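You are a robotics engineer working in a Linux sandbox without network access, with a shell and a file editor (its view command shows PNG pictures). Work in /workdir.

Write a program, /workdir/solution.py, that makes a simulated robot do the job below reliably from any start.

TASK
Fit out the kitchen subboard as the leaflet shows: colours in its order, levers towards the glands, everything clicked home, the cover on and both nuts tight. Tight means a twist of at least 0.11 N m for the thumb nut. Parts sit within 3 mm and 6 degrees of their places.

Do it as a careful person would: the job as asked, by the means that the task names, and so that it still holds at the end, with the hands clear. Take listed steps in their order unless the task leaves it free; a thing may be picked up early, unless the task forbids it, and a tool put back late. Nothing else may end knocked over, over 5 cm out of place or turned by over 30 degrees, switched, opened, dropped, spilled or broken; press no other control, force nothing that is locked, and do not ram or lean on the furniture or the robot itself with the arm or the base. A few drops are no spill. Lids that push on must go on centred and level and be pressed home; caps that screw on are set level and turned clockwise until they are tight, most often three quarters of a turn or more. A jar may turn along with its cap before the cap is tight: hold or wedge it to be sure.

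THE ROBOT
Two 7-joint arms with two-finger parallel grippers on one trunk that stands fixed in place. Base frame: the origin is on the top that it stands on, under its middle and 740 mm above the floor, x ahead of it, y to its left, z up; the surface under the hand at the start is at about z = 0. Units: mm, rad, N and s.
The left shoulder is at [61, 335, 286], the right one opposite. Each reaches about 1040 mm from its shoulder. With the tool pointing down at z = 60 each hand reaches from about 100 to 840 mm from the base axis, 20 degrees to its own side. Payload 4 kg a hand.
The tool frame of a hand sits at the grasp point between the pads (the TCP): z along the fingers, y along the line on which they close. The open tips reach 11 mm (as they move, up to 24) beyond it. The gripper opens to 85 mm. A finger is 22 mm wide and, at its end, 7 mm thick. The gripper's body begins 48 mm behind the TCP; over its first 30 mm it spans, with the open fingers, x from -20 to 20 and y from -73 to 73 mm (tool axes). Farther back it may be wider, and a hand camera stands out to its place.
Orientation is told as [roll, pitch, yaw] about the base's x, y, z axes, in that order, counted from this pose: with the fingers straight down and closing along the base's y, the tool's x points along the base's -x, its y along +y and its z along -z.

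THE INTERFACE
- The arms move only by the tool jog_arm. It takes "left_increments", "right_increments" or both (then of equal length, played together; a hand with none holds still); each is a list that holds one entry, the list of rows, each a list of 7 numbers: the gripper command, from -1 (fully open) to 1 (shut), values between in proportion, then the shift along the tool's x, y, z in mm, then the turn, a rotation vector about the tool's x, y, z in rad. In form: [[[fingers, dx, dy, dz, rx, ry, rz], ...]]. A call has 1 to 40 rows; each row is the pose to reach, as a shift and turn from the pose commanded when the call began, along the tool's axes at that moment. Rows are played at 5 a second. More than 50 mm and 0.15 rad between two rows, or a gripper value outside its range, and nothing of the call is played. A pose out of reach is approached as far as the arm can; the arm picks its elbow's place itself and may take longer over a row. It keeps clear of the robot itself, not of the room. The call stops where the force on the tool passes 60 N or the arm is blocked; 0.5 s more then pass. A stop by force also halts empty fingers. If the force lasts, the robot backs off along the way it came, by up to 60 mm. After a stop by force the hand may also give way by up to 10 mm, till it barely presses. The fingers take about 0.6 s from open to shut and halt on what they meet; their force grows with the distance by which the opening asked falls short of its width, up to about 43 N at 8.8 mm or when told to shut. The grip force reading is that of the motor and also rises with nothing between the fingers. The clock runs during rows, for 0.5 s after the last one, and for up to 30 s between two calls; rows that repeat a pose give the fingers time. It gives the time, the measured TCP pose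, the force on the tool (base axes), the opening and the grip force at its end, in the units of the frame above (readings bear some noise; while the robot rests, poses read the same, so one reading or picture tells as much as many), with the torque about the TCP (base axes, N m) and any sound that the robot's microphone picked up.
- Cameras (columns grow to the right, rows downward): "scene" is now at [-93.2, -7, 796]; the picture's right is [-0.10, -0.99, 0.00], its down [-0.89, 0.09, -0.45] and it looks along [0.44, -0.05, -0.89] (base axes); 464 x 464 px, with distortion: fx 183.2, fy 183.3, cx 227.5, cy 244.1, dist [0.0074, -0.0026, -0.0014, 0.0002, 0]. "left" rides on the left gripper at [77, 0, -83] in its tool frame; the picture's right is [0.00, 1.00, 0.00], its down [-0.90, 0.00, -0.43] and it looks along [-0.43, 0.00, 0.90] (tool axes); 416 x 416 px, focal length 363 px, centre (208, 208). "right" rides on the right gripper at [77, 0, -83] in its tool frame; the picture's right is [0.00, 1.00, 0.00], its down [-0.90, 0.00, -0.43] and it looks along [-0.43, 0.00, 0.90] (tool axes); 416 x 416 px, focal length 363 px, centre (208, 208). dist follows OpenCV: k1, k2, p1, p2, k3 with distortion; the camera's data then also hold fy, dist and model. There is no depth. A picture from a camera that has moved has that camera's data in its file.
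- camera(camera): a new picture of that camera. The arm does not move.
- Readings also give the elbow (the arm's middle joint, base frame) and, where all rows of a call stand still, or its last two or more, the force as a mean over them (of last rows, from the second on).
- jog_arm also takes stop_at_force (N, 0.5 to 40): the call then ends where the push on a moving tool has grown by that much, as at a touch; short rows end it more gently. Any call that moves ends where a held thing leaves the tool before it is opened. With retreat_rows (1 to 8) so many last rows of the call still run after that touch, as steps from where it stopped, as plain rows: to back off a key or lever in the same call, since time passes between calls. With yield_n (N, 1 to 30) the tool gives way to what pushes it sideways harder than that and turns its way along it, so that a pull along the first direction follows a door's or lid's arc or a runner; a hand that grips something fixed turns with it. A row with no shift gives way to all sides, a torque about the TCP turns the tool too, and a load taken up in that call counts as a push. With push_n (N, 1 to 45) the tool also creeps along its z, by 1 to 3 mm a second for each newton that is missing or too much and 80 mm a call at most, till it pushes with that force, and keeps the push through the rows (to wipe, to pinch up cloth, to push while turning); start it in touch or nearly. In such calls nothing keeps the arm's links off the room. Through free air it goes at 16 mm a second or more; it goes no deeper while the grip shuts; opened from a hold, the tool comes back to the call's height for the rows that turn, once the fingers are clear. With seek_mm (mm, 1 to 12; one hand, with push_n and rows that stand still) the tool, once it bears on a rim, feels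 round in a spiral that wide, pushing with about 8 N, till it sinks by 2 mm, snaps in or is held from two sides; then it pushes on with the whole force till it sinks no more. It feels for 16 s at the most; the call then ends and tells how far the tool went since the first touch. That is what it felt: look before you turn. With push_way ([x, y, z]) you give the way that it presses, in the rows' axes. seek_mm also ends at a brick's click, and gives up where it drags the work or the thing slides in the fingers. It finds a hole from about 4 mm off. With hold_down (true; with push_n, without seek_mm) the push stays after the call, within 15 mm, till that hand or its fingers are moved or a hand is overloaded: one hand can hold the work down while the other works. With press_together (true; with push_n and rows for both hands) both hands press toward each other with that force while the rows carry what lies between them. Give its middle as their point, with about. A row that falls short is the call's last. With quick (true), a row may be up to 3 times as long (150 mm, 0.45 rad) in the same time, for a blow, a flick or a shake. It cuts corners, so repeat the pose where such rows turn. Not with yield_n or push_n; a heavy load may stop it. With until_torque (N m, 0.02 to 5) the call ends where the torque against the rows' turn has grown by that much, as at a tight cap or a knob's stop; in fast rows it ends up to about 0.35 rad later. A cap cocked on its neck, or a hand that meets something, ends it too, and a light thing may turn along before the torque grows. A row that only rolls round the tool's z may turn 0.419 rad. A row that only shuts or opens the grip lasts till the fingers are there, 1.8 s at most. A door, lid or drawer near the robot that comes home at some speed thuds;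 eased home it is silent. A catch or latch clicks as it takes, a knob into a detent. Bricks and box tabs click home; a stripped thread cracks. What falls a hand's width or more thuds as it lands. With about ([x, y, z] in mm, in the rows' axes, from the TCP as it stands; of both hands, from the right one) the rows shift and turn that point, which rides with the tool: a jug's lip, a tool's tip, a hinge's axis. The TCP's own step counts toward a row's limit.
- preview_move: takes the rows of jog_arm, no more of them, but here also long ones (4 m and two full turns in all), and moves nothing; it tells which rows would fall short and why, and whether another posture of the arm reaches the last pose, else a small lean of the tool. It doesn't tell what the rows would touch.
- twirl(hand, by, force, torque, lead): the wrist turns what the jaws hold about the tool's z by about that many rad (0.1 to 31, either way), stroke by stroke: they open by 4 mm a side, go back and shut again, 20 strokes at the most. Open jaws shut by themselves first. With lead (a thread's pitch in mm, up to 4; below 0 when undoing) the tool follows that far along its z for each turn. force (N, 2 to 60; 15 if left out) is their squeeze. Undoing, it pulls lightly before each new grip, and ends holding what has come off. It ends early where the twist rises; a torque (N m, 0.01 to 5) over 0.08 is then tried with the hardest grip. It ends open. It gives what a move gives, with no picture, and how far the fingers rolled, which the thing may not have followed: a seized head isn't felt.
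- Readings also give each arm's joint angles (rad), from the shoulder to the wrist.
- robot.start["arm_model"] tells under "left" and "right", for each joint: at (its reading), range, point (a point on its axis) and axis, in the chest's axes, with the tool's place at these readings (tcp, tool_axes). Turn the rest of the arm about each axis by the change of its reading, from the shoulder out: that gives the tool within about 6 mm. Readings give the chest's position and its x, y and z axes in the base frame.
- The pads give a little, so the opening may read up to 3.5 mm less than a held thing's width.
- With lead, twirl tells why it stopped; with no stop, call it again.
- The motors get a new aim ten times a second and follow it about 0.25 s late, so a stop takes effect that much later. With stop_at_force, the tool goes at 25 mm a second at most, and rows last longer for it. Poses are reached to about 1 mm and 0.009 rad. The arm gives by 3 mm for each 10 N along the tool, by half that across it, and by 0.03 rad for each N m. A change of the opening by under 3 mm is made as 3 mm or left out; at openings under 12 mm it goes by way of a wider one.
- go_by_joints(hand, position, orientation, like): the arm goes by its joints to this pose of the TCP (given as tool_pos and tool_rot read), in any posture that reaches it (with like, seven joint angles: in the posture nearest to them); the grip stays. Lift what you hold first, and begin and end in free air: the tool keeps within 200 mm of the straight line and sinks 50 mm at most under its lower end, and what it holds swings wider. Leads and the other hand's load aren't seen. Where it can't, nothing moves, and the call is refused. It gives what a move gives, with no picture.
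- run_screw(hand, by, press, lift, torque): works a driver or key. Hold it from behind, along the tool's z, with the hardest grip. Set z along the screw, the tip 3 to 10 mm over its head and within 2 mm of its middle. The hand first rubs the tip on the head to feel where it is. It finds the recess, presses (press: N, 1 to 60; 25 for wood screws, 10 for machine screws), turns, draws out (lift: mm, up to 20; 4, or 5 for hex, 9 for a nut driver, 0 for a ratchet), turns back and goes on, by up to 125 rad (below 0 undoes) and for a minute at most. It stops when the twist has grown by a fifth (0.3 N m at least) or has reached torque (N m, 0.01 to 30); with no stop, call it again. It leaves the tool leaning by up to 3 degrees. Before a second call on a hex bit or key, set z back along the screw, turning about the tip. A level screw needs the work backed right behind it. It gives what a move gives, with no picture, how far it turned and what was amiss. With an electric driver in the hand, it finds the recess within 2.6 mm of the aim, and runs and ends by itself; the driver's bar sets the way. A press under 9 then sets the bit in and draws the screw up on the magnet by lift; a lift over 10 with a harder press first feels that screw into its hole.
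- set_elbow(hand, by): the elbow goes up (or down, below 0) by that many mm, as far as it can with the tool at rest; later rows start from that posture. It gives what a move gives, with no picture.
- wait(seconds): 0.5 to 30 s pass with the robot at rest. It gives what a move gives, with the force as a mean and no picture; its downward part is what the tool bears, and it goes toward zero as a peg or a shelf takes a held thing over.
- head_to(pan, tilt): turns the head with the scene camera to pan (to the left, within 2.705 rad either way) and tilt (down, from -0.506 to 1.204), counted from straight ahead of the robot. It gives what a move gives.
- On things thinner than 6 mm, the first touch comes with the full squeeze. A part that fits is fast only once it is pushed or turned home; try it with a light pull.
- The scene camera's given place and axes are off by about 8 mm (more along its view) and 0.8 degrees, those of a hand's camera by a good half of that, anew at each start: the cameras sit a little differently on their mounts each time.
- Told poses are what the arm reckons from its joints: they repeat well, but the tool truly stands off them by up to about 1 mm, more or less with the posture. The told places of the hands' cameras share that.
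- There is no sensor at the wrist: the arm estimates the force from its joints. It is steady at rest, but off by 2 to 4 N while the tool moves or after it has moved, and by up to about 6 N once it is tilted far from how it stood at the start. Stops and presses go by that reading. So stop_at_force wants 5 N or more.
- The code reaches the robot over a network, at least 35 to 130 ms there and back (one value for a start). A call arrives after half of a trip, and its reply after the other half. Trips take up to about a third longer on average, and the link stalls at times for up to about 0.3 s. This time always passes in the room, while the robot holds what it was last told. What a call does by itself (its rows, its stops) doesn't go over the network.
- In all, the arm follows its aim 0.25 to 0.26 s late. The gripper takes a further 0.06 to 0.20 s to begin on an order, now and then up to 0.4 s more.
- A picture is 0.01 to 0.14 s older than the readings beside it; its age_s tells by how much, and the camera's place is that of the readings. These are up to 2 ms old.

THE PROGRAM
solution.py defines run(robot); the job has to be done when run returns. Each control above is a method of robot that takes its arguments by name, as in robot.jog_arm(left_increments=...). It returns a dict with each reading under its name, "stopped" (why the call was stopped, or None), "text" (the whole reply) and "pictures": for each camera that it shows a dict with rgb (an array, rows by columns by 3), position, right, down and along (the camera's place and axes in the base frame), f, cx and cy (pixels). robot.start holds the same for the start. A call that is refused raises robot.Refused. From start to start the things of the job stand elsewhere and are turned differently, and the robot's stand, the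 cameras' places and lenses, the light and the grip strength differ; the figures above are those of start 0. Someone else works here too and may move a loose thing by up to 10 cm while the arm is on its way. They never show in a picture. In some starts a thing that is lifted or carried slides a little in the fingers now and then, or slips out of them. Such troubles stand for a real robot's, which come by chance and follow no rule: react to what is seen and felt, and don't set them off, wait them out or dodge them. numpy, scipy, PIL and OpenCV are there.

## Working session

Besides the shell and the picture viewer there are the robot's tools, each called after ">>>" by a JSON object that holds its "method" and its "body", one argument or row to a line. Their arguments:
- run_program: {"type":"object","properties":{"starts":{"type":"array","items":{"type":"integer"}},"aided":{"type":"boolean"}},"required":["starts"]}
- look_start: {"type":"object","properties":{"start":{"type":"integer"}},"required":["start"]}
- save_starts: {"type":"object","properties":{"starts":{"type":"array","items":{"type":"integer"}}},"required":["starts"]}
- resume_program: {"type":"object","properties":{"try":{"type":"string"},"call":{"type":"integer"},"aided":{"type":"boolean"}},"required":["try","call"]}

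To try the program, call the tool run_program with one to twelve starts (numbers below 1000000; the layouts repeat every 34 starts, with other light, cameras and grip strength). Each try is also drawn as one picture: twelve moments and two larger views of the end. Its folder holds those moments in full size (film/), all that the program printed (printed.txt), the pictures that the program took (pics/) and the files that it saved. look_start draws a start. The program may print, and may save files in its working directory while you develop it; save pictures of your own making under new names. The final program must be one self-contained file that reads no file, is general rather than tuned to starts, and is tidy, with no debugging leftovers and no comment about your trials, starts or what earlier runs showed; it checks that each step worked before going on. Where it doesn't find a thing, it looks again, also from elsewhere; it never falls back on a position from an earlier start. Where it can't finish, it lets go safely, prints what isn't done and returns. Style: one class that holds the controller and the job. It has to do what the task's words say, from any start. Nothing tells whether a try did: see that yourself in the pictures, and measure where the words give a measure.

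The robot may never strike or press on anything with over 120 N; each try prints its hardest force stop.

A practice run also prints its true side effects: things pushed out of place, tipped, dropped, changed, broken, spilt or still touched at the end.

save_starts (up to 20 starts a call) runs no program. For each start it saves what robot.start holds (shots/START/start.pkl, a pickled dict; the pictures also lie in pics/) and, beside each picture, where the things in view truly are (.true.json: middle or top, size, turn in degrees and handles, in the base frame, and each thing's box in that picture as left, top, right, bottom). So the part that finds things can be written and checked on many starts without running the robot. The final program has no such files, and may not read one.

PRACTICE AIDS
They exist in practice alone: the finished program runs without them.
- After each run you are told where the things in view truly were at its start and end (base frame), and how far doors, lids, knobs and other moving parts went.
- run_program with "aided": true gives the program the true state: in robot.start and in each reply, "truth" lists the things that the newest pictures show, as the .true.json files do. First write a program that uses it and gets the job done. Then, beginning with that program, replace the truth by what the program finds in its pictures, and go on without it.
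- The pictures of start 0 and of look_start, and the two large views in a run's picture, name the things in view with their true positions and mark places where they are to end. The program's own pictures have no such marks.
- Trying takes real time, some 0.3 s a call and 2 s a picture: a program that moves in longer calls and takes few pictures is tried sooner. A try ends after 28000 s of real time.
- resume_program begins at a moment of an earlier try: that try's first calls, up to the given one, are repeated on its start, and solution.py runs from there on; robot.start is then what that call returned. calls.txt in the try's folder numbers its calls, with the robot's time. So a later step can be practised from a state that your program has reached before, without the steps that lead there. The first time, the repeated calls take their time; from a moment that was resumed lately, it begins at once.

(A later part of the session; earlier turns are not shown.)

```bash
cd /workdir; cat dev/src/00_head.py dev/src/10_shapes.py
```

```text
"""Fits out the kitchen subboard: bars, glands, rail modules, end bracket, cover and nuts.

The head camera finds the enclosure and the leaflet. Each hand camera is calibrated on the
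enclosure and then finds the parts by matching their shapes. Every part is looked at closely,
stood up or moved to an open spot if need be, measured in the fingers, fitted by touch and checked.

Lengths are in mm and poses are 4 x 4 matrices, in the base frame unless said otherwise. The
enclosure's own frame has x along the rail, y from the glands to the bar holders, and z up.
"""
import itertools
import math
from functools import lru_cache
from types import SimpleNamespace as Record

import cv2
import numpy as np
from scipy.ndimage import maximum_filter1d
from scipy.sparse.csgraph import dijkstra
from scipy.spatial.transform import Rotation

# ------------------------------------------------------------------------------------- geometry

X, Y, Z = np.eye(3)
TOOL_DOWN = np.diag([-1.0, 1.0, -1.0, 1.0])
MOST_PLANES = 14


def pose(position=(0, 0, 0), turn=(0, 0, 0)):
    """A pose from a position and a rotation vector."""
    result = np.eye(4)
    result[:3, :3] = cv2.Rodrigues(np.asarray(turn, float))[0]
    result[:3, 3] = position
    return result


def turned(axis, angle):
    return pose(turn=axis * angle)


def inverse(frame):
    result = np.eye(4)
    result[:3, :3] = frame[:3, :3].T
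    result[:3, 3] = -frame[:3, 3] @ frame[:3, :3]
    return result


def moved(frame, points):
    return np.asarray(points) @ frame[:3, :3].T + frame[:3, 3]


def turn_of(frame):
    return Rotation.from_matrix(frame[:3, :3]).as_rotvec()


def apart(first, second):
    """The distance and the angle between two poses."""
    cosine = (np.sum(first[:3, :3] * second[:3, :3]) - 1) / 2
    return math.dist(first[:3, 3], second[:3, 3]), math.acos(min(1.0, max(-1.0, cosine)))


def wrapped(angle):
    return (angle + math.pi) % math.tau - math.pi


def between(start, end, step, angle_step=0.14):
    """Poses on the straight way from one pose to another, without the first."""
    distance, angle = apart(start, end)
    count = max(1, math.ceil(max(distance / step, angle / angle_step)))
    shift, turn = (end - start)[:3, 3], turn_of(inverse(start) @ end)
    return [pose(share * shift) @ start @ pose(turn=share * turn) for share in np.arange(1, count + 1) / count]


def grid(*axes):
    return np.stack(np.meshgrid(*axes, indexing="ij"), -1).reshape(-1, len(axes))


def prism(outline, span, paint, axis=2):
    """A solid: the convex hull of an outline, drawn out along an axis."""
    ring = cv2.convexHull(np.float32(outline))[:, 0].astype(float)
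    order = ([2, 0, 1], [0, 2, 1], [0, 1, 2])[axis]
    low, high = (np.c_[ring, np.full(len(ring), end)][:, order] for end in sorted(span))
    middle, along = (low + high).mean(0) / 2, np.eye(3)[axis]
    normals = np.vstack([-along, along, np.cross(np.roll(low, -1, 0) - low, along)])
    anchors = np.vstack([low[0], high[0], low])
    normals *= np.sign(((anchors - middle) * normals).sum(1))[:, None]
    normals /= np.linalg.norm(normals, axis=1)[:, None]
    bevels = np.delete(np.vstack([np.eye(3), -np.eye(3)]), (axis, axis + 3), 0)
    planes = np.vstack([np.c_[normals, (normals * anchors).sum(1)], np.c_[bevels, (low @ bevels.T).max(0)]])
    edges = np.stack([np.vstack([low, high, low]),
                      np.vstack([np.roll(low, -1, 0), np.roll(high, -1, 0), high])], 1)
    return Record(planes=planes, corners=np.vstack([low, high]), edges=edges, paint=paint)


def block(x, y, z, paint):
    """A solid box. Each side is a pair of limits, or a number for a span around zero."""
    x, y, z = (side if isinstance(side, tuple) else (-side, side) for side in (x, y, z))
    return prism(list(itertools.product(x, y)), z, paint)


def chamfered(solid, insets):
    """A box that tapers from its underside down to z = 0, by some insets in x and y."""
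    ring = solid.corners[:4]
    foot = (ring - np.sign(ring - ring.mean(0)) * (*insets, 0)) * (1, 1, 0)
    normals = np.cross(np.roll(foot, -1, 0) - foot, ring - foot)
    normals *= -np.sign(normals[:, 2:]) / np.linalg.norm(normals, axis=1)[:, None]
    edges = np.stack([np.vstack([foot, foot]), np.vstack([np.roll(foot, -1, 0), ring])], 1)
    return Record(planes=np.vstack([(0, 0, -1, 0), solid.planes[1:], np.c_[normals, (normals * foot).sum(1)]]),
                  corners=np.vstack([foot, solid.corners]), edges=np.vstack([edges, solid.edges]), paint=solid.paint)


def column(x, y, radius, z, paint):
    angles = np.arange(12) * math.tau / 12
    return prism(np.c_[x + radius * np.cos(angles), y + radius * np.sin(angles)], z, paint)


def body_of(solids):
    """Solids stacked into arrays for casting rays."""
    centres = np.array([solid.corners.mean(0) for solid in solids])
    return Record(
        planes=np.array([np.resize(solid.planes, (MOST_PLANES, 4)) for solid in solids]),
        paints=np.array([solid.paint for solid in solids]), centres=centres,
        radii=np.array([np.linalg.norm(solid.corners - centre, axis=1).max()
                        for solid, centre in zip(solids, centres)]))


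def placed(frame, body):
    normals = body.planes[..., :3] @ frame[:3, :3].T
    planes = np.dstack([normals, body.planes[..., 3] + normals @ frame[:3, 3]])
    return Record(planes=planes, paints=body.paints, centres=moved(frame, body.centres),
                  radii=body.radii)


def grown(body, margin):
    return Record(planes=body.planes + (0, 0, 0, margin), paints=body.paints, centres=body.centres,
                  radii=body.radii + 2 * margin)


def joined(bodies):
    return Record(**{name: np.concatenate([getattr(body, name) for body in bodies])
                     for name in ("planes", "paints", "centres", "radii")})


def beam(start, end, radius):
    """A round bar between two points, as a body."""
    way = np.subtract(end, start)
    length = np.linalg.norm(way)
    axis = np.cross(Z, way) + 1e-9 * X
    frame = pose(start, axis / np.linalg.norm(axis) * math.acos(way[2] / length))
    return placed(frame, body_of([column(0, 0, radius, (0, length), OTHER)]))


def cast(body, origins, rays, margin=0.0):
    """Where unit rays first meet a body grown by a margin: distance, paint and face normal."""
    origins, rays = np.broadcast_arrays(origins, rays)
    ahead = rays @ body.centres.T - (rays * origins).sum(1)[:, None]
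    squared = (body.centres ** 2).sum(1) - 2 * origins @ body.centres.T
    squared += (origins ** 2).sum(1)[:, None] - ahead ** 2
    ray, solid = np.nonzero(squared < (body.radii + 2 * margin + 0.1) ** 2)
    planes = body.planes[solid]
    slope = np.einsum("nkj,nj->nk", planes[..., :3], rays[ray])
    slope[abs(slope) < 1e-9] = 1e-9
    steps = (planes[..., 3] + margin - np.einsum("nkj,nj->nk", planes[..., :3], origins[ray])) / slope
    entries = np.where(slope < 0, steps, -np.inf)
    entry, leave = entries.max(1), np.where(slope > 0, steps, np.inf).min(1)
    hits = np.nonzero((entry < leave) & (leave > 0))[0]
    hits = hits[np.argsort(-entry[hits])]
    distance, paint = np.full(len(rays), 1e6), np.full(len(rays), TABLE)
    normal = np.zeros((len(rays), 3))
    distance[ray[hits]] = np.maximum(entry[hits], 0)
    paint[ray[hits]] = body.paints[solid[hits]]
    normal[ray[hits]] = planes[hits, entries[hits].argmax(1), :3]
    return distance, paint, normal


def gaps(body, points, reach=30.0):
    """How far each point is from a body, up to reach; below zero inside it."""
    squared = (points ** 2).sum(1)[:, None] - 2 * points @ body.centres.T + (body.centres ** 2).sum(1)
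    point, solid = np.nonzero(squared < (body.radii + reach) ** 2)
    planes = body.planes[solid]
    beyond = np.einsum("nkj,nj->nk", planes[..., :3], points[point]) - planes[..., 3]
    result = np.full(len(points), float(reach))
    np.minimum.at(result, point, beyond.max(1))
    return result


def heights(body, points, margin):
    """How high a body grown by a margin reaches over or under each point; 0 on the bare table."""
    return np.maximum(2000 - cast(body, points * (1, 1, 0) + 2000 * Z, -Z, margin)[0], 0)


def along_edges(solids, spacing):
    """Points spread along the edges of solids, and the edges' directions there."""
    edges = np.vstack([solid.edges for solid in solids])
    ways = edges[:, 1] - edges[:, 0]
    lengths = np.linalg.norm(ways, axis=1)
    counts = np.round(lengths / spacing + 0.25).astype(int)
    index = np.repeat(np.arange(len(edges)), counts)
    shares = np.concatenate([(np.arange(count) + 0.5) / max(count, 1) for count in counts])
    return edges[index, 0] + ways[index] * shares[:, None], ways[index] / lengths[index, None]


def outline_points(solids, spacing):
    return np.vstack([along_edges(solids, spacing)[0]] + [solid.corners for solid in solids])


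# ---------------------------------------------------------------------------------------- shapes

TABLE, WHITE, GREY, DARK, BRASS, RED, GREEN, BLUE, YELLOW, ORANGE, TINT, OTHER, STEEL = range(13)
COLOUR_NAMES = {None: "", DARK: "black ", RED: "red ", GREEN: "green ", BLUE: "blue ",
                YELLOW: "yellow ", ORANGE: "orange "}
SIDES = (-1, 1)
TABLE_X, TABLE_Y = (-700, 700), (-400, 480)
NOTCHES, HOLDERS, STUDS = (-63, -21, 21, 63), {BLUE: -42, GREEN: 42}, ((-116, -64), (116, 64))


def shape(name, solids, spacing, grips=(), ups=(Z,), tints=(None,), folds=1):
    """A thing's model, with its origin under its middle.

    grips: the face pairs that may be pinched, as (axis, limits in x, y and z).
    ups: its axes that may point up when it lies on the table.
    tints: the colours that its TINT solids come in. folds: its symmetry about z.
    """
    corners = np.vstack([solid.corners for solid in solids])
    low, high = corners.min(0), corners.max(0)
    return Record(name=name, body=body_of(solids), edges=along_edges(solids, spacing),
                  outline=outline_points(solids, 3 * spacing), low=low, high=high,
                  middle=(low + high) / 2, radius=np.linalg.norm(high - low) / 2, tints=tints,
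                  grips=[(axis, np.array(limits, float)) for axis, *limits in grips], folds=folds,
                  ups=ups, spacing=spacing, photographed=False,
                  symmetries=[turned(Z, math.tau * k / folds) for k in range(folds)])


def rail_feet(half, outer, paint):
    outline = ((17.8, 5), (17.8, 1.5), (19.3, 0), (outer - 1.5, 0), (outer, 1.5), (outer, 5))
    return [prism([(side * y, z) for y, z in outline], (-half, half), paint, 0) for side in SIDES]


def module_shape(name, half, lever, label, tints):
    width = (-half, half)
    solids = [block(half, 42.5, (5, 49), WHITE), block(half, 22.3, (48, 68), WHITE),
              block(lever, (-17, -7.5), (68, 76), TINT), block(half - 1.2, label, (67, 68.1), TINT),
              block(half - 1.2, (-18, 1), (67, 68.1), DARK)] + rail_feet(half, 42.5, WHITE)
    grips = [(1, width, (-22.3, 22.3), (49, 68)), (0, width, (-22.3, 22.3), (20, 68)),
             (0, width, (-42.5, 42.5), (5, 49))]
    grips += [(2, width, ends, (0, 49)) for ends in ((-42.5, -23), (23, 42.5))]
    return shape(name, solids, 2, grips, (Z, X, -X, Y, -Y), tints)


def enclosure_shape():
    solids = [block(140, 90, (0, 4), GREY), block(140, (87, 90), (0, 30), GREY),
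              block(140, (-90, -87), (0, 10), GREY), block(131.5, 12.5, (0, 5), OTHER),
              block((-118, -108.5), 22, (8.5, 40), GREY), block(108, (-57, -45), (0, 4.2), WHITE)]
    cuts = [-140] + [x + side * 11.3 for x in NOTCHES for side in SIDES] + [140]
    solids += [block(span, (-90, -87), (0, 30), GREY) for span in zip(cuts[::2], cuts[1::2])]
    for side in SIDES:
        solids += [block((side * 137, side * 140), 90, (0, 30), GREY),
                   block(131.5, (side * 12.5, side * 17.5), (10.5, 11.5), OTHER)]
        solids += [block((side * 140, side * 157), (y - 12, y + 12), (0, 4), GREY) for y in (-60, 60)]
    for colour, x in HOLDERS.items():
        solids += [block((x - 31.6, x + 31.6), (51.4, 72.6), (0, 18), GREY),
                   block((x - 20, x + 20), (58, 66), (17, 18.1), colour)]
        for side in SIDES:
            solids.append(block((x + side * 28.5, x + side * 31.6), (51.4, 72.6), (0, 22), GREY))
            solids += [block((x + side * 12, x + side * 31.6), y, (0, 22), GREY)
                       for y in ((51.4, 54.5), (69.5, 72.6))]
    for x, y in STUDS:
        solids += [column(x, y, 8.1, (0, 57), GREY), column(x, y, 2.8, (57, 71.5), OTHER)]
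    return shape("enclosure", solids, 4)


def cover_shape():
    solids = []
    for side in SIDES:
        solids += [block(140, (side * 23.3, side * 90), (29.5, 32.5), WHITE),
                   block((side * 109, side * 140), 90, (29.5, 32.5), WHITE),
                   block(140, (side * 87, side * 90), (0, 32.5), WHITE),
                   block((side * 137, side * 140), 90, (0, 32.5), WHITE),
                   block(29, (side * 47.2, side * 57.2), (32.5, 46), WHITE),
                   column(side * 116, side * 64, 3.9, (31, 32.6), OTHER)]
    ribs = [(1, (-29, 29), ends, (32.5, 46)) for ends in ((-57.2, -47.2), (47.2, 57.2))]
    return shape("cover", solids, 5, ribs, folds=2)


def gland_shape():
    solids = [chamfered(block(10.7, 2.9, (2.5, 20), DARK), (1.9, 0.1))]
    solids += [chamfered(block(14, (side * 1.85, side * 5.5), (2.5, 20), DARK), (0.5, 0.9)) for side in SIDES]
    grips = [(axis, (-14, 14), (-5.5, 5.5), (0, 20)) for axis in (1, 0, 2)]
    return shape("gland", solids, 1.5, grips, (Z, Y, X), folds=2)


ENCLOSURE, COVER, GLAND = enclosure_shape(), cover_shape(), gland_shape()
BREAKER = module_shape("breaker", 8.75, 5.8, (10.5, 21), (GREEN, BLUE, ORANGE, YELLOW))
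MODULE = module_shape("module", 17.75, 15, (13.8, 20.8), (RED, DARK))
BAR = shape("bar", [chamfered(block(28, 7, (1.5, 13), TINT), (0.9, 0.8)), block(26, 4, (13, 21), BRASS)]
            + [column(x, 0, 3.9, (20, 21.1), STEEL) for x in range(-20, 21, 10)], 2,
            [(axis, (-28, 28), (-7, 7), (0, 13)) for axis in (1, 0)]
            + [(2, (-26, 26), (-4, 4), (0, 21))], (Z, Y, -Z), (BLUE, GREEN), folds=2)
BRACKET = shape("end bracket", [block(5, 26, (5, 34), GREY)] + rail_feet(5, 26, GREY), 2,
                [(axis, (-5, 5), (-26, 26), (0, 34)) for axis in (1, 0, 2)], (Z, X, Y, -Z), folds=2)
NUT = shape("thumb nut", [column(0, 0, 12.9, (5, 16), DARK), column(0, 0, 7, (0, 5), DARK),
                          column(0, 0, 3.2, (15, 16.1), OTHER)], 1.5,
            [(1, (-6, 6), (-12.5, 12.5), (5, 16)), (2, (-7, 7), (-7, 7), (0, 16))], (Z, -Z, X), folds=12)
LEAFLET = shape("leaflet", [prism([(0, 0), (4, 0), (153, 263), (149, 265)], (-210, 210), WHITE, 0),
                            block(210, (0, 193), (0, 3), WHITE)]
                + [prism([(6, 3), (180, 3), (130, 220)], (x - 1, x + 1), WHITE, 0) for x in (-145, 145)], 10)
KINDS = (COVER, MODULE, BREAKER, BAR, BRACKET, NUT, GLAND)
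WALLS = body_of([block((-800, -750), 1500, (-100, 1500), OTHER), block(1500, (480, 530), (-100, 1500), OTHER)])
TABLE_TOP = body_of([block(1500, 1500, (-200, 0), TABLE)])


def leaflet_steps():
    """The parts in the leaflet's order, each with its seat in the enclosure's frame.

    entry: how far over its seat a part is still clear. aside: how far to the right it comes down.
    early: how far over its seat it may first bear when it is in line. force: what takes it home.
    """
    def step(model, tint, place, entry, early, force, aside=0.0):
        return Record(shape=model, tint=tint, seat=pose(place), entry=entry, early=early, force=force, aside=aside)

    steps = [step(BAR, tint, (x, 62, 18), 7, 1.5, 45) for tint, x in HOLDERS.items()]
    steps += [step(GLAND, None, (x, -88.5, 10), 23, 2, 25) for x in NOTCHES]
    row = [(MODULE, RED, 36), (MODULE, DARK, 36)]
    row += [(BREAKER, tint, 18) for tint in (GREEN, GREEN, BLUE, BLUE, BLUE, ORANGE, YELLOW, YELLOW)]
    left = -108
    for model, tint, width in row + [(BRACKET, None, 10.5)]:
        steps.append(step(model, tint, (left + width / 2, 0, 6.5), 8, 2, 45, aside=3))
        left += width
    steps.append(step(COVER, None, (0, 0, 30), 19, 1, 20))
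    return steps + [step(NUT, None, (x, y, 62.5), 12, 5.5, 5) for x, y in STUDS]
```

```bash
cd /workdir; cat dev/src/20_robot.py dev/src/30_vision.py
```

```text
# ----------------------------------------------------------------------------------------- robot

SHOULDERS = {"left": np.array([61.0, 335.0, 286.0]), "right": np.array([61.0, -335.0, 286.0])}
MIRROR = {"left": 1, "right": -1}
UPPER_ARM, FOREARM, HAND_LENGTH = 421.0, 314.4, 309.5
NEAREST_WRIST, FARTHEST_WRIST = 252.0, 722.0
WIDEST_OPENING = 85.0
MAST = np.array([(0, 0, 90), (-160, 0, 780)])
TRUNK = joined([body_of([block((-105, 70), 28, (84, 103), OTHER)]), beam(*MAST, 17),
                beam((0, 0, 0), (0, 0, 85), 45), beam((-72, 0, 85), (-72, 0, 127), 18)]
               + [beam((60, 330 * side, 0), (60, 330 * side, 220), 49) for side in SIDES]
               + [beam(shoulder - 70 * Z, shoulder + 50 * Z, 58) for shoulder in SHOULDERS.values()])


def tip_reach(opening):
    """How far the fingertips stand out beyond the TCP."""
    return 57.15 * math.sqrt(1 - (opening / 114.3 - 0.0924) ** 2) - 32.4


@lru_cache(None)
def hand_model(opening):
    """The gripper with its camera and wrist, in the tool frame."""
    tip, pad = tip_reach(opening), opening / 2
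    fingers = []
    links = [block(20, 22, (-100, -48), OTHER), column(0, 0, 40, (-170, -99), OTHER),
             column(0, 0, 48, (-350, -170), OTHER), block((-56, -32), 19, (-119, -79), OTHER),
             block((66, 99), 14, (-114, -81), OTHER), block((35, 85), 46, (-166, -141), OTHER)]
    knuckle = [(pad + 1, tip - 37), (pad + 13, tip - 37), (pad + 31, tip - 43),
               (max(pad + 31, 66), -60), (68, -93), (6, -93)]
    for side in SIDES:
        fingers += [block(11, (side * pad, side * (pad + 7.5)), (tip - 37.5, tip), OTHER),
                    block(11, (side * (pad + 7), side * (pad + 12.5)), (tip - 37, tip - 7), OTHER)]
        links.append(prism([(side * y, z) for y, z in knuckle], (-19.5, 19.5), OTHER, 0))
    tips = outline_points(fingers, 5)
    return Record(body=body_of(fingers + links), fingers=body_of(fingers + links[-2:]),
                  corners=outline_points(fingers + links[-2:], 99), sparse=outline_points(fingers + links, 99),
                  points=np.vstack([tips, outline_points(links[-2:], 9),
                                    outline_points(links[:-2], 24)]))


def postures(hand, tools):
    """Joint angles with the elbow up for tool poses, and how far they are within the arm's limits."""
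    wrists = tools[:, :3, 3] - HAND_LENGTH * tools[:, :3, 2] - SHOULDERS[hand]
    span, bearing = np.linalg.norm(wrists, axis=1), np.arctan2(wrists[:, 1], wrists[:, 0])
    bend = np.arccos(np.clip((span ** 2 - UPPER_ARM ** 2 - FOREARM ** 2) / (2 * UPPER_ARM * FOREARM), -1, 1))
    slope = np.arccos(wrists[:, 2] / span)
    lean = slope - np.arctan2(FOREARM * np.sin(bend), UPPER_ARM + FOREARM * np.cos(bend))
    forearms = Rotation.from_euler("ZY", np.c_[bearing, lean + bend]).as_matrix()
    local = forearms.transpose(0, 2, 1) @ tools[:, :3, :3]
    swing, pitch = np.arctan2(local[:, 1, 2], local[:, 0, 2]), np.arccos(np.clip(local[:, 2, 2], -1, 1))
    roll = np.arctan2(-local[:, 2, 1], local[:, 2, 0])
    play = np.min([2.85 - abs(bearing), 1.9 - abs(swing), pitch - 0.2, 1.9 - pitch, 2.8 - abs(roll)], 0)
    links = SHOULDERS[hand] + wrists - np.linspace(0, FOREARM, 6)[:, None, None] * forearms[:, :, 2]
    to_mast = np.hypot(links[..., 0] - np.interp(links[..., 2], MAST[:, 2], MAST[:, 0]), links[..., 1]).min(0)
    ease = np.min([span - NEAREST_WRIST, FARTHEST_WRIST - span, 150 * play, to_mast - 80], 0)
    side = MIRROR[hand]
    return np.c_[-side * bearing, lean, 0 * lean, bend, side * swing, pitch, side * roll], ease


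def reachable(hand, tools):
    return postures(hand, np.array(tools))[1].min() > 0


def chain_of(model, chest):
    """An arm's joints and tool in the base frame, from the robot's own model of it."""
    tool = pose(model["tcp"])
    tool[:3, :3] = Rotation.from_matrix(np.transpose(model["tool_axes"])).as_matrix()
    return Record(at=np.array(model["at"]), points=moved(chest, model["point"]), tool=chest @ tool,
                  axes=np.array(model["axis"]) @ chest[:3, :3].T)


def limbs(chain, angles):
    """The shoulder, the elbow, the wrist and the tool's pose for some joint angles."""
    frame, joints = np.eye(4), []
    for point, axis, change in zip(chain.points, chain.axes, angles - chain.at):
        joints.append(moved(frame, point))
        frame = frame @ pose(point, axis * change) @ pose(-point)
    return joints[1], joints[3], joints[5], frame @ chain.tool


def drawn_in(hand, bearing, yaw=None, radius=280, height=340):
    """An upright tool pose close to the shoulder; with no yaw, the camera faces outward."""
    position = SHOULDERS[hand] * (1, 1, 0) + (radius * math.cos(bearing), radius * math.sin(bearing), height)
    return pose(position, Z * (bearing + math.pi if yaw is None else yaw)) @ TOOL_DOWN


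def bearing_of(hand, tool):
    """The direction of a tool's wrist from the shoulder, and the tool's yaw."""
    dx, dy, _ = tool[:3, 3] - HAND_LENGTH * tool[:3, 2] - SHOULDERS[hand]
    return math.atan2(dy, dx), math.atan2(-tool[0, 1], tool[1, 1])


# ---------------------------------------------------------------------------------------- vision

NOMINAL_MOUNT = pose((77, 0, -83), -0.4445 * Y) @ turned(Z, math.pi / 2)


def view_of(picture):
    """A picture without distortion, with its camera's told pose."""
    camera = pose(picture["position"])
    axes = np.transpose([picture["right"], picture["down"], picture["along"]])
    camera[:3, :3] = Rotation.from_matrix(axes).as_matrix()
    focal = np.array([picture["f"], picture.get("fy", picture["f"])])
    centre = np.array([picture["cx"], picture["cy"]]) - 0.5
    rgb = np.ascontiguousarray(picture["rgb"], np.uint8)
    if "dist" in picture:
        lens = np.array([[focal[0], 0, centre[0]], [0, focal[1], centre[1]], [0, 0, 1]])
        rgb = cv2.undistort(rgb, lens, np.array(picture["dist"], float))
    return Record(camera=camera, focal=focal, centre=centre, rgb=rgb, size=np.array(rgb.shape[1::-1]))


def projected(view, points, camera=None):
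    """The pixels of points; far outside the picture for those behind the camera."""
    camera = view.camera if camera is None else camera
    local = (points - camera[:3, 3]) @ camera[:3, :3]
    return local[..., :2] / np.maximum(local[..., 2:], 1e-3) * view.focal + view.centre


def rays_through(view, pixels, camera=None):
    camera = view.camera if camera is None else camera
    rays = np.c_[(pixels - view.centre) / view.focal, np.ones(len(pixels))] @ camera[:3, :3].T
    return rays / np.linalg.norm(rays, axis=1)[:, None]


def within(view, pixels, border=0):
    return ((pixels >= border) & (pixels <= view.size - 1 - border)).all(-1)


def looked_up(image, pixels, channels=Ellipsis):
    """The values of an image at the pixels nearest to those given."""
    columns, rows = (np.clip(pixels[..., k] + 0.5, 0, image.shape[1 - k] - 1).astype(int) for k in (0, 1))
    return image[rows, columns, channels]


def laid_out(view, points, places, frame=np.eye(4)):
    """The pixels of model points, for each of the places (x, y, yaw) in a frame that it may lie at."""
    lens = np.diag([*view.focal, 1.0])
    lens[:2, 2] = view.centre
    x, y, z, origin = (lens @ (inverse(view.camera) @ frame)[:3]).T[:, :, None]
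    cosine, sine = np.cos(places[:, 2]), np.sin(places[:, 2])
    columns = (cosine * x + sine * y, cosine * y - sine * x, z, origin + places[:, 0] * x + places[:, 1] * y)
    image = np.float32(np.dstack(np.broadcast_arrays(*columns))) @ np.float32(np.c_[points, np.ones(len(points))].T)
    return np.moveaxis(image[:2] / np.maximum(image[2], 1e-3), 0, 2)


def on_table(place):
    return pose((place[0], place[1], 0), place[2] * Z)


def overview(view):
    """How colourless and how light each pixel is, compared with the table ahead of the robot."""
    logs = np.log(view.rgb + np.float32(8))
    warmth, light = logs[..., 0] - logs[..., 2], logs.mean(2)
    ahead = projected(view, grid(np.arange(100, 500, 8), np.arange(-400, 400, 8), [0]))
    table = looked_up(warmth, ahead) > np.percentile(looked_up(warmth, ahead), 40)
    warmth, light = (image - np.median(looked_up(image, ahead[table])) for image in (warmth, light))
    return np.clip(-2 * warmth, 0, 1), light


def spot_enclosure(view):
    """Likely poses of the enclosure in a head picture, best first; each may be back to front."""
    plain, light = overview(view)
    pattern = np.ones((49, 69), np.float32)
    pattern[5:-5, 5:-5] = 0
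    pattern /= -pattern.sum()
    pattern[8:-8, 8:-8] = 1 / (33 * 53)
    steps = np.arange(-900.0, 901, 5)
    found = []
    for yaw in np.radians(np.arange(0, 180, 2.5)):
        points = moved(turned(Z, yaw), np.dstack([*np.meshgrid(steps, steps), np.full((361, 361), 20)]))
        pixels = projected(view, points)
        score, glare = (cv2.matchTemplate(looked_up(image, pixels), pattern, cv2.TM_CCORR)
                        for image in (plain, light))
        score -= 0.6 * np.maximum(glare, 0)
        score[points[24:-24, 34:-34, 0] < 100] = -1
        row, across = np.unravel_index(score.argmax(), score.shape)
        found.append((score.max(), *points[row + 24, across + 34, :2], yaw))
    return [on_table(place) for _, *place in sorted(found, reverse=True)]


def spot_leaflet(view, enclosure):
    """The score and the pose of the leaflet behind the enclosure in a head picture."""
    plain, light = overview(view)
    white = plain * np.clip(1 + 1.5 * light, 0, 1)
    slope = np.array([[1, 0, 0], [0, 0.49, 0.87]])
    across, up = np.linspace(-190, 190, 16), np.linspace(15, 290, 10)
    inner = np.vstack([grid(across, [8, 150, 296]), grid([-202, 202], up)]) @ slope
    outer = np.vstack([grid(across, [-12], [0]), np.vstack([grid(across, [316]), grid([-222, 222], up)]) @ slope])
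    best = (-1, None)
    for yaw in np.radians(np.arange(-24, 25, 2)):
        places = grid(np.arange(-180, 181, 6), np.arange(90, 280, 6), [yaw])
        inside, outside = (looked_up(white, laid_out(view, points, places, enclosure))
                           for points in (inner, outer))
        scores = inside.mean(1) - outside.mean(1)
        if scores.max() > best[0]:
            best = (scores.max(), enclosure @ on_table(places[scores.argmax()]))
    return best
```

```bash
cd /workdir; cat dev/src/35_edges.py
```

```text
OPPONENTS = np.float32([[1, 1, 1], [3, -3, 0], [1.2, 1.2, -2.4]]) / 3
EDGE_BINS = 8
NO_ROBOT = np.full((1, 1), np.inf)
# How readily a fitted pose may shift along and turn about three axes.
ON_TABLE = np.array([10, 10, 0.1, 0.0005, 0.0005, 0.2])
TUMBLED = np.array([10, 10, 10, 0.2, 0.2, 0.2])
HELD_FAST = np.array([0.03, 1, 0.15, 0.001, 0.001, 0.001])
SLIDING = np.array([1, 1, 0.15, 0.001, 0.001, 0.03])
NEARLY_KNOWN = np.array([0.3, 0.3, 0.05, 0.0003, 0.0003, 0.001])


def depth_map(view, body, margin):
    """The distance to a body at each pixel, in steps of four pixels."""
    columns, rows = (np.arange(1.5, side, 4) for side in view.size)
    rays = rays_through(view, grid(rows, columns)[:, ::-1])
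    depth = np.float32(cast(body, view.camera[:3, 3], rays, margin)[0]).reshape(len(rows), -1)
    return cv2.resize(depth, tuple(view.size.tolist()), interpolation=cv2.INTER_NEAREST)


def gradients(view):
    """How clear an edge runs through each pixel, from 0 to 1, and twice the angle of its normal."""
    image = cv2.GaussianBlur(view.colours, (0, 0), 0.7)
    dx, dy = (cv2.Sobel(image, cv2.CV_32F, k, 1 - k, scale=1 / 8) for k in (1, 0))
    xx, xy, yy = (dx * dx).sum(2), (dx * dy).sum(2), (dy * dy).sum(2)
    strength = np.sqrt(np.hypot(xx - yy, 2 * xy)) / (image[..., 0] + 30)
    return np.clip((strength - 0.012) / 0.05, 0, 1), np.arctan2(2 * xy, xx - yy)


def edge_responses(view, spread):
    """For each edge direction, how well an edge of it shows within some pixels; from 0 to 1."""
    strength, double = gradients(view)
    disc = cv2.getStructuringElement(cv2.MORPH_ELLIPSE, (2 * spread + 1,) * 2)
    return np.dstack([cv2.dilate(strength * np.maximum(np.cos(double - math.tau * k / EDGE_BINS), 0) ** 2, disc)
                      for k in range(EDGE_BINS)])


def edge_bin(normals):
    return np.round(np.arctan2(normals[..., 1], normals[..., 0]) * EDGE_BINS / math.pi).astype(int) % EDGE_BINS


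def in_sight(view, points, world=None):
    """Which points lie in a picture with neither the robot nor a given body before them."""
    pixels, rays = projected(view, points), points - view.camera[:3, 3]
    ranges = np.linalg.norm(rays, axis=1)
    seen = within(view, pixels, 4) & (ranges < looked_up(view.robot, pixels))
    if world is not None:
        rays = rays[seen] / ranges[seen, None]
        seen[seen] = cast(world, view.camera[:3, 3], rays, 1.0)[0] > ranges[seen] - 4
    return seen


def shown_edges(view, model, frame, world=None):
    """The points of a model that make edges in a view, with their pixels and the edges' normals."""
    camera = inverse(frame) @ view.camera
    points, ways = model.edges
    rays = points - camera[:3, 3]
    ranges = np.linalg.norm(rays, axis=1)
    seen = cast(model.body, camera[:3, 3], rays / ranges[:, None], -0.02)[0] > ranges - 0.3
    seen[seen] = in_sight(view, moved(frame, points[seen]), world)
    points, ways, pixels = points[seen], ways[seen], projected(view, points[seen], camera)
    along = projected(view, points + ways, camera) - pixels
    lengths = np.linalg.norm(along, axis=1)
    normals = along[:, ::-1] * (-1, 1) / (lengths[:, None] + 1e-9)
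    rays = [rays_through(view, pixels + 0.2 * side * normals, camera) for side in SIDES]
    (near, paint, facing), (far, other_paint, other_facing) = (cast(model.body, camera[:3, 3], ray) for ray in rays)
    step = abs(((rays[0] * near[:, None] - rays[1] * far[:, None]) * facing).sum(1))
    shown = (paint != other_paint) | ((facing * other_facing).sum(1) < 0.8) | (step > 1.5) | model.photographed
    shown &= lengths * ranges[seen] > 0.35 * view.focal[0]
    outward = (far > 1e5).astype(int) - (near > 1e5)
    return Record(points=points[shown], ways=ways[shown], pixels=pixels[shown], normals=normals[shown],
                  outward=outward[shown])


def matched_edges(view, model, frame, radius, world=None):
    """A model's edges in a view, each with the place and weight of the nearest edge of the picture."""
    edges = shown_edges(view, model, frame, world)
    if not len(edges.points):
        edges.offsets = edges.lines = edges.weights = np.zeros(0)
        return edges
    steps = np.arange(-radius - 1, radius + 1.01, 0.25)
    across = edges.pixels[:, None] + steps[:, None] * edges.normals[:, None]
    along = edges.normals[:, None, ::-1] * (-1, 1)
    before, middle, after = (cv2.remap(view.colours, np.float32(across + k * along), None, cv2.INTER_CUBIC)
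                             for k in (-1.5, 0, 1.5))
    profile = (before + middle + after) / 3
    slope = np.linalg.norm(profile[:, 4:] - profile[:, :-4], axis=2)
    aslant = np.linalg.norm(after - before, axis=2)[:, 2:-2] / 3
    contrast = (slope - aslant) / (profile[:, 2:-2, 0] + 30)
    steps = steps[2:-2]
    peaks = (slope[:, 1:-1] >= slope[:, :-2]) & (slope[:, 1:-1] > slope[:, 2:])
    merit = peaks * np.sqrt(np.clip(contrast[:, 1:-1], 0, 0.4)) * np.exp(-(steps[1:-1] / radius) ** 2)
    best, rows = merit.argmax(1) + 1, np.arange(len(merit))
    left, top, right = (slope[rows, best + k] for k in (-1, 0, 1))
    edges.offsets = steps[best] + np.clip((left - right) / np.minimum(left - 2 * top + right, -1e-6), -1, 1) / 8
    edges.lines = (edges.pixels * edges.normals).sum(1) + edges.offsets
    edges.weights = (merit.max(1) > 0) * np.clip((contrast[rows, best] - 0.02) / 0.08, 0, 1)
    return edges


def edge_errors(view, edges, frame, centre):
    """The errors of matched edges in pixels, and their slopes as the model and as the camera move."""
    points = moved(frame, edges.points)
    local = moved(inverse(view.camera), points)
    errors = (projected(view, points) * edges.normals).sum(1) - edges.lines
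    flat = edges.normals * view.focal / local[:, 2:]
    slope = np.c_[flat, -(flat * local[:, :2]).sum(1) / local[:, 2]]
    outer = slope @ view.camera[:3, :3].T
    return errors, np.c_[outer, np.cross(points - centre, outer)], -np.c_[slope, np.cross(local, slope)]


def robust_step(errors, slopes, weights, scale, spread, so_far):
    """The change that best cancels errors, heedless of outliers and within an expected spread."""
    step, prior = np.zeros(len(spread)), 1 / np.square(spread)
    for _ in range(4):
        trust = weights / (1 + ((errors + slopes @ step) / scale) ** 2)
        step = -np.linalg.solve(slopes.T @ (slopes * trust[:, None]) + np.diag(prior),
                                slopes.T @ (trust * errors) + prior * so_far)
    return step


def nudged(frame, centre, step):
    """A pose shifted, and turned about a point."""
    return pose(centre + step[:3], step[3:]) @ pose(-centre) @ frame


def fitted(views, model, frame, reaches=(3.5, 2, 1.2, 0.6), spread=ON_TABLE, world=None, axes=np.eye(3)):
    """The pose that lays a model's edges on those of the pictures, sought within shrinking reaches.

    spread: how readily it may shift along and turn about the given axes.
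    """
    basis, so_far = np.kron(np.eye(2), axes), np.zeros(6)
    for reach in reaches:
        centre, parts = moved(frame, model.middle), []
        for view in views:
            radius = round(max(1.5, reach * view.focal[0] / math.dist(view.camera[:3, 3], centre)) * 2) / 2
            edges = matched_edges(view, model, frame, radius, world)
            parts.append((*edge_errors(view, edges, frame, centre)[:2], edges.weights,
                          np.full(len(edges.points), 0.3 * radius)))
        errors, slopes, weights, scales = map(np.concatenate, zip(*parts))
        step = robust_step(errors, slopes @ basis, weights, scales, spread, so_far)
        frame, so_far = nudged(frame, centre, basis @ step), so_far + step
    return frame


def support(edges):
    """The share of matched edges that the picture shows in their places."""
    return (edges.weights * np.exp(-(edges.offsets / 0.9) ** 2)).sum() / max(len(edges.points), 1)


def best_nearby(views, model, frame, shifts, turns, axes=np.eye(3), world=None):
    """Of a pose's neighbours in the plane of the first two axes, the one whose edges show best."""
    plane = pose(moved(frame, model.middle))
    plane[:3, :3] = axes
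    places = grid(shifts, shifts, turns)
    scores = np.zeros(len(places))
    for view in views:
        edges = shown_edges(view, model, frame, world)
        some = slice(None, None, len(edges.points) // 200 + 1)
        pixels = laid_out(view, moved(inverse(plane) @ frame, edges.points[some]), places, plane)
        scores += looked_up(edge_responses(view, 1), pixels, edge_bin(edges.normals[some])).sum(1)
    return plane @ on_table(places[scores.argmax()]) @ inverse(plane) @ frame


def photographed(view, model, frame, world):
    """A model whose edges are those that a close view really shows on it, printed ones included."""
    camera, (strength, double) = inverse(frame) @ view.camera, gradients(view)
    pixels = np.argwhere(strength > 0.3)[:, ::-1]
    ranges = cast(model.body, camera[:3, 3], rays_through(view, pixels, camera), 0.5)[0]
    some = np.random.default_rng(0).permutation(np.nonzero(ranges < 1e5)[0])[:1500]
    pixels, ranges = pixels[some], ranges[some, None]
    angles = looked_up(double, pixels) / 2
    points, beside = (camera[:3, 3] + ranges * rays_through(view, spots, camera)
                      for spots in (pixels, pixels + np.c_[-np.sin(angles), np.cos(angles)]))
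    ways = (beside - points) / np.linalg.norm(beside - points, axis=1)[:, None]
    looks = Record(**vars(model) | {"edges": (points, ways), "photographed": True})
    edges = matched_edges(view, looks, frame, 1.5, world)
    sharp = edges.weights > 0.3
    ranges = np.linalg.norm(edges.points - camera[:3, 3], axis=1)[:, None]
    points = camera[:3, 3] + ranges * rays_through(view, edges.pixels + edges.offsets[:, None] * edges.normals, camera)
    looks.edges = points[sharp], edges.ways[sharp]
    return looks


def found_in_fingers(view, looks, frame, world):
    """The pose of a photographed thing, which may have slid or turned between the fingers since."""
    def evidence(guess):
        edges = matched_edges(view, looks, guess, 2, world)
        return (edges.weights * np.exp(-edges.offsets ** 2)) @ (0.1 + edges.normals[:, 1] ** 2)

    axes = view.tool[:3, [2, 0, 1]]
    guesses = [best_nearby([view], looks, frame, np.linspace(-reach, reach, 25), np.linspace(-turn, turn, 15), axes, world)
               for reach, turn in ((5, 0.1), (14, 0.35))]
    slid = max((fitted([view], looks, guess, (1.2, 0.8, 0.5), SLIDING, world, axes) for guess in [frame] + guesses),
               key=evidence)
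    return slid if evidence(slid) > 1.25 * evidence(frame) + 5 else frame


def calibrated(views, mount, enclosure):
    """A hand camera's mount and the enclosure's pose from several views; None if too few show it."""
    matches = []
    for view in views:
        frame = best_nearby([view], ENCLOSURE, enclosure, np.arange(-26, 27, 2), np.radians(np.arange(-5, 6)))
        frame = fitted([view], ENCLOSURE, frame, (4, 3, 2, 1), np.array([10, 10, 10, 0.02, 0.02, 0.05]))
        edges = matched_edges(view, ENCLOSURE, frame, 1.5)
        if support(edges) > 0.4 and len(edges.points) > 150:
            matches.append((view, edges))
    if len(matches) < 4:
        return None
    spread = np.r_[30, 30, 10, 0.003, 0.003, 0.1, [6] * 3, [0.012] * 3,
                   ([0.3] * 3 + [0.001] * 3) * len(matches)]
    so_far, weights = np.zeros(len(spread)), np.concatenate([edges.weights for _, edges in matches]) / 4
    for scale in (20, 5, 1, 0.5, 0.5):
        errors, slopes = [], []
        for k, (view, edges) in enumerate(matches):
            own = slice(12 + 6 * k, 18 + 6 * k)
            view.camera = view.tool @ mount @ pose(*so_far[own].reshape(2, 3))
            error, by_model, by_camera = edge_errors(view, edges, enclosure, enclosure[:3, 3])
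            slope = np.c_[by_model, by_camera, np.zeros((len(error), len(spread) - 12))]
            slope[:, own] = by_camera
            errors.append(error)
            slopes.append(slope)
        step = robust_step(np.concatenate(errors), np.vstack(slopes), weights, scale, spread, so_far)
        enclosure = nudged(enclosure, enclosure[:3, 3], step[:6])
        mount, so_far = mount @ pose(step[6:9], step[9:12]), so_far + step
    return mount, enclosure
```

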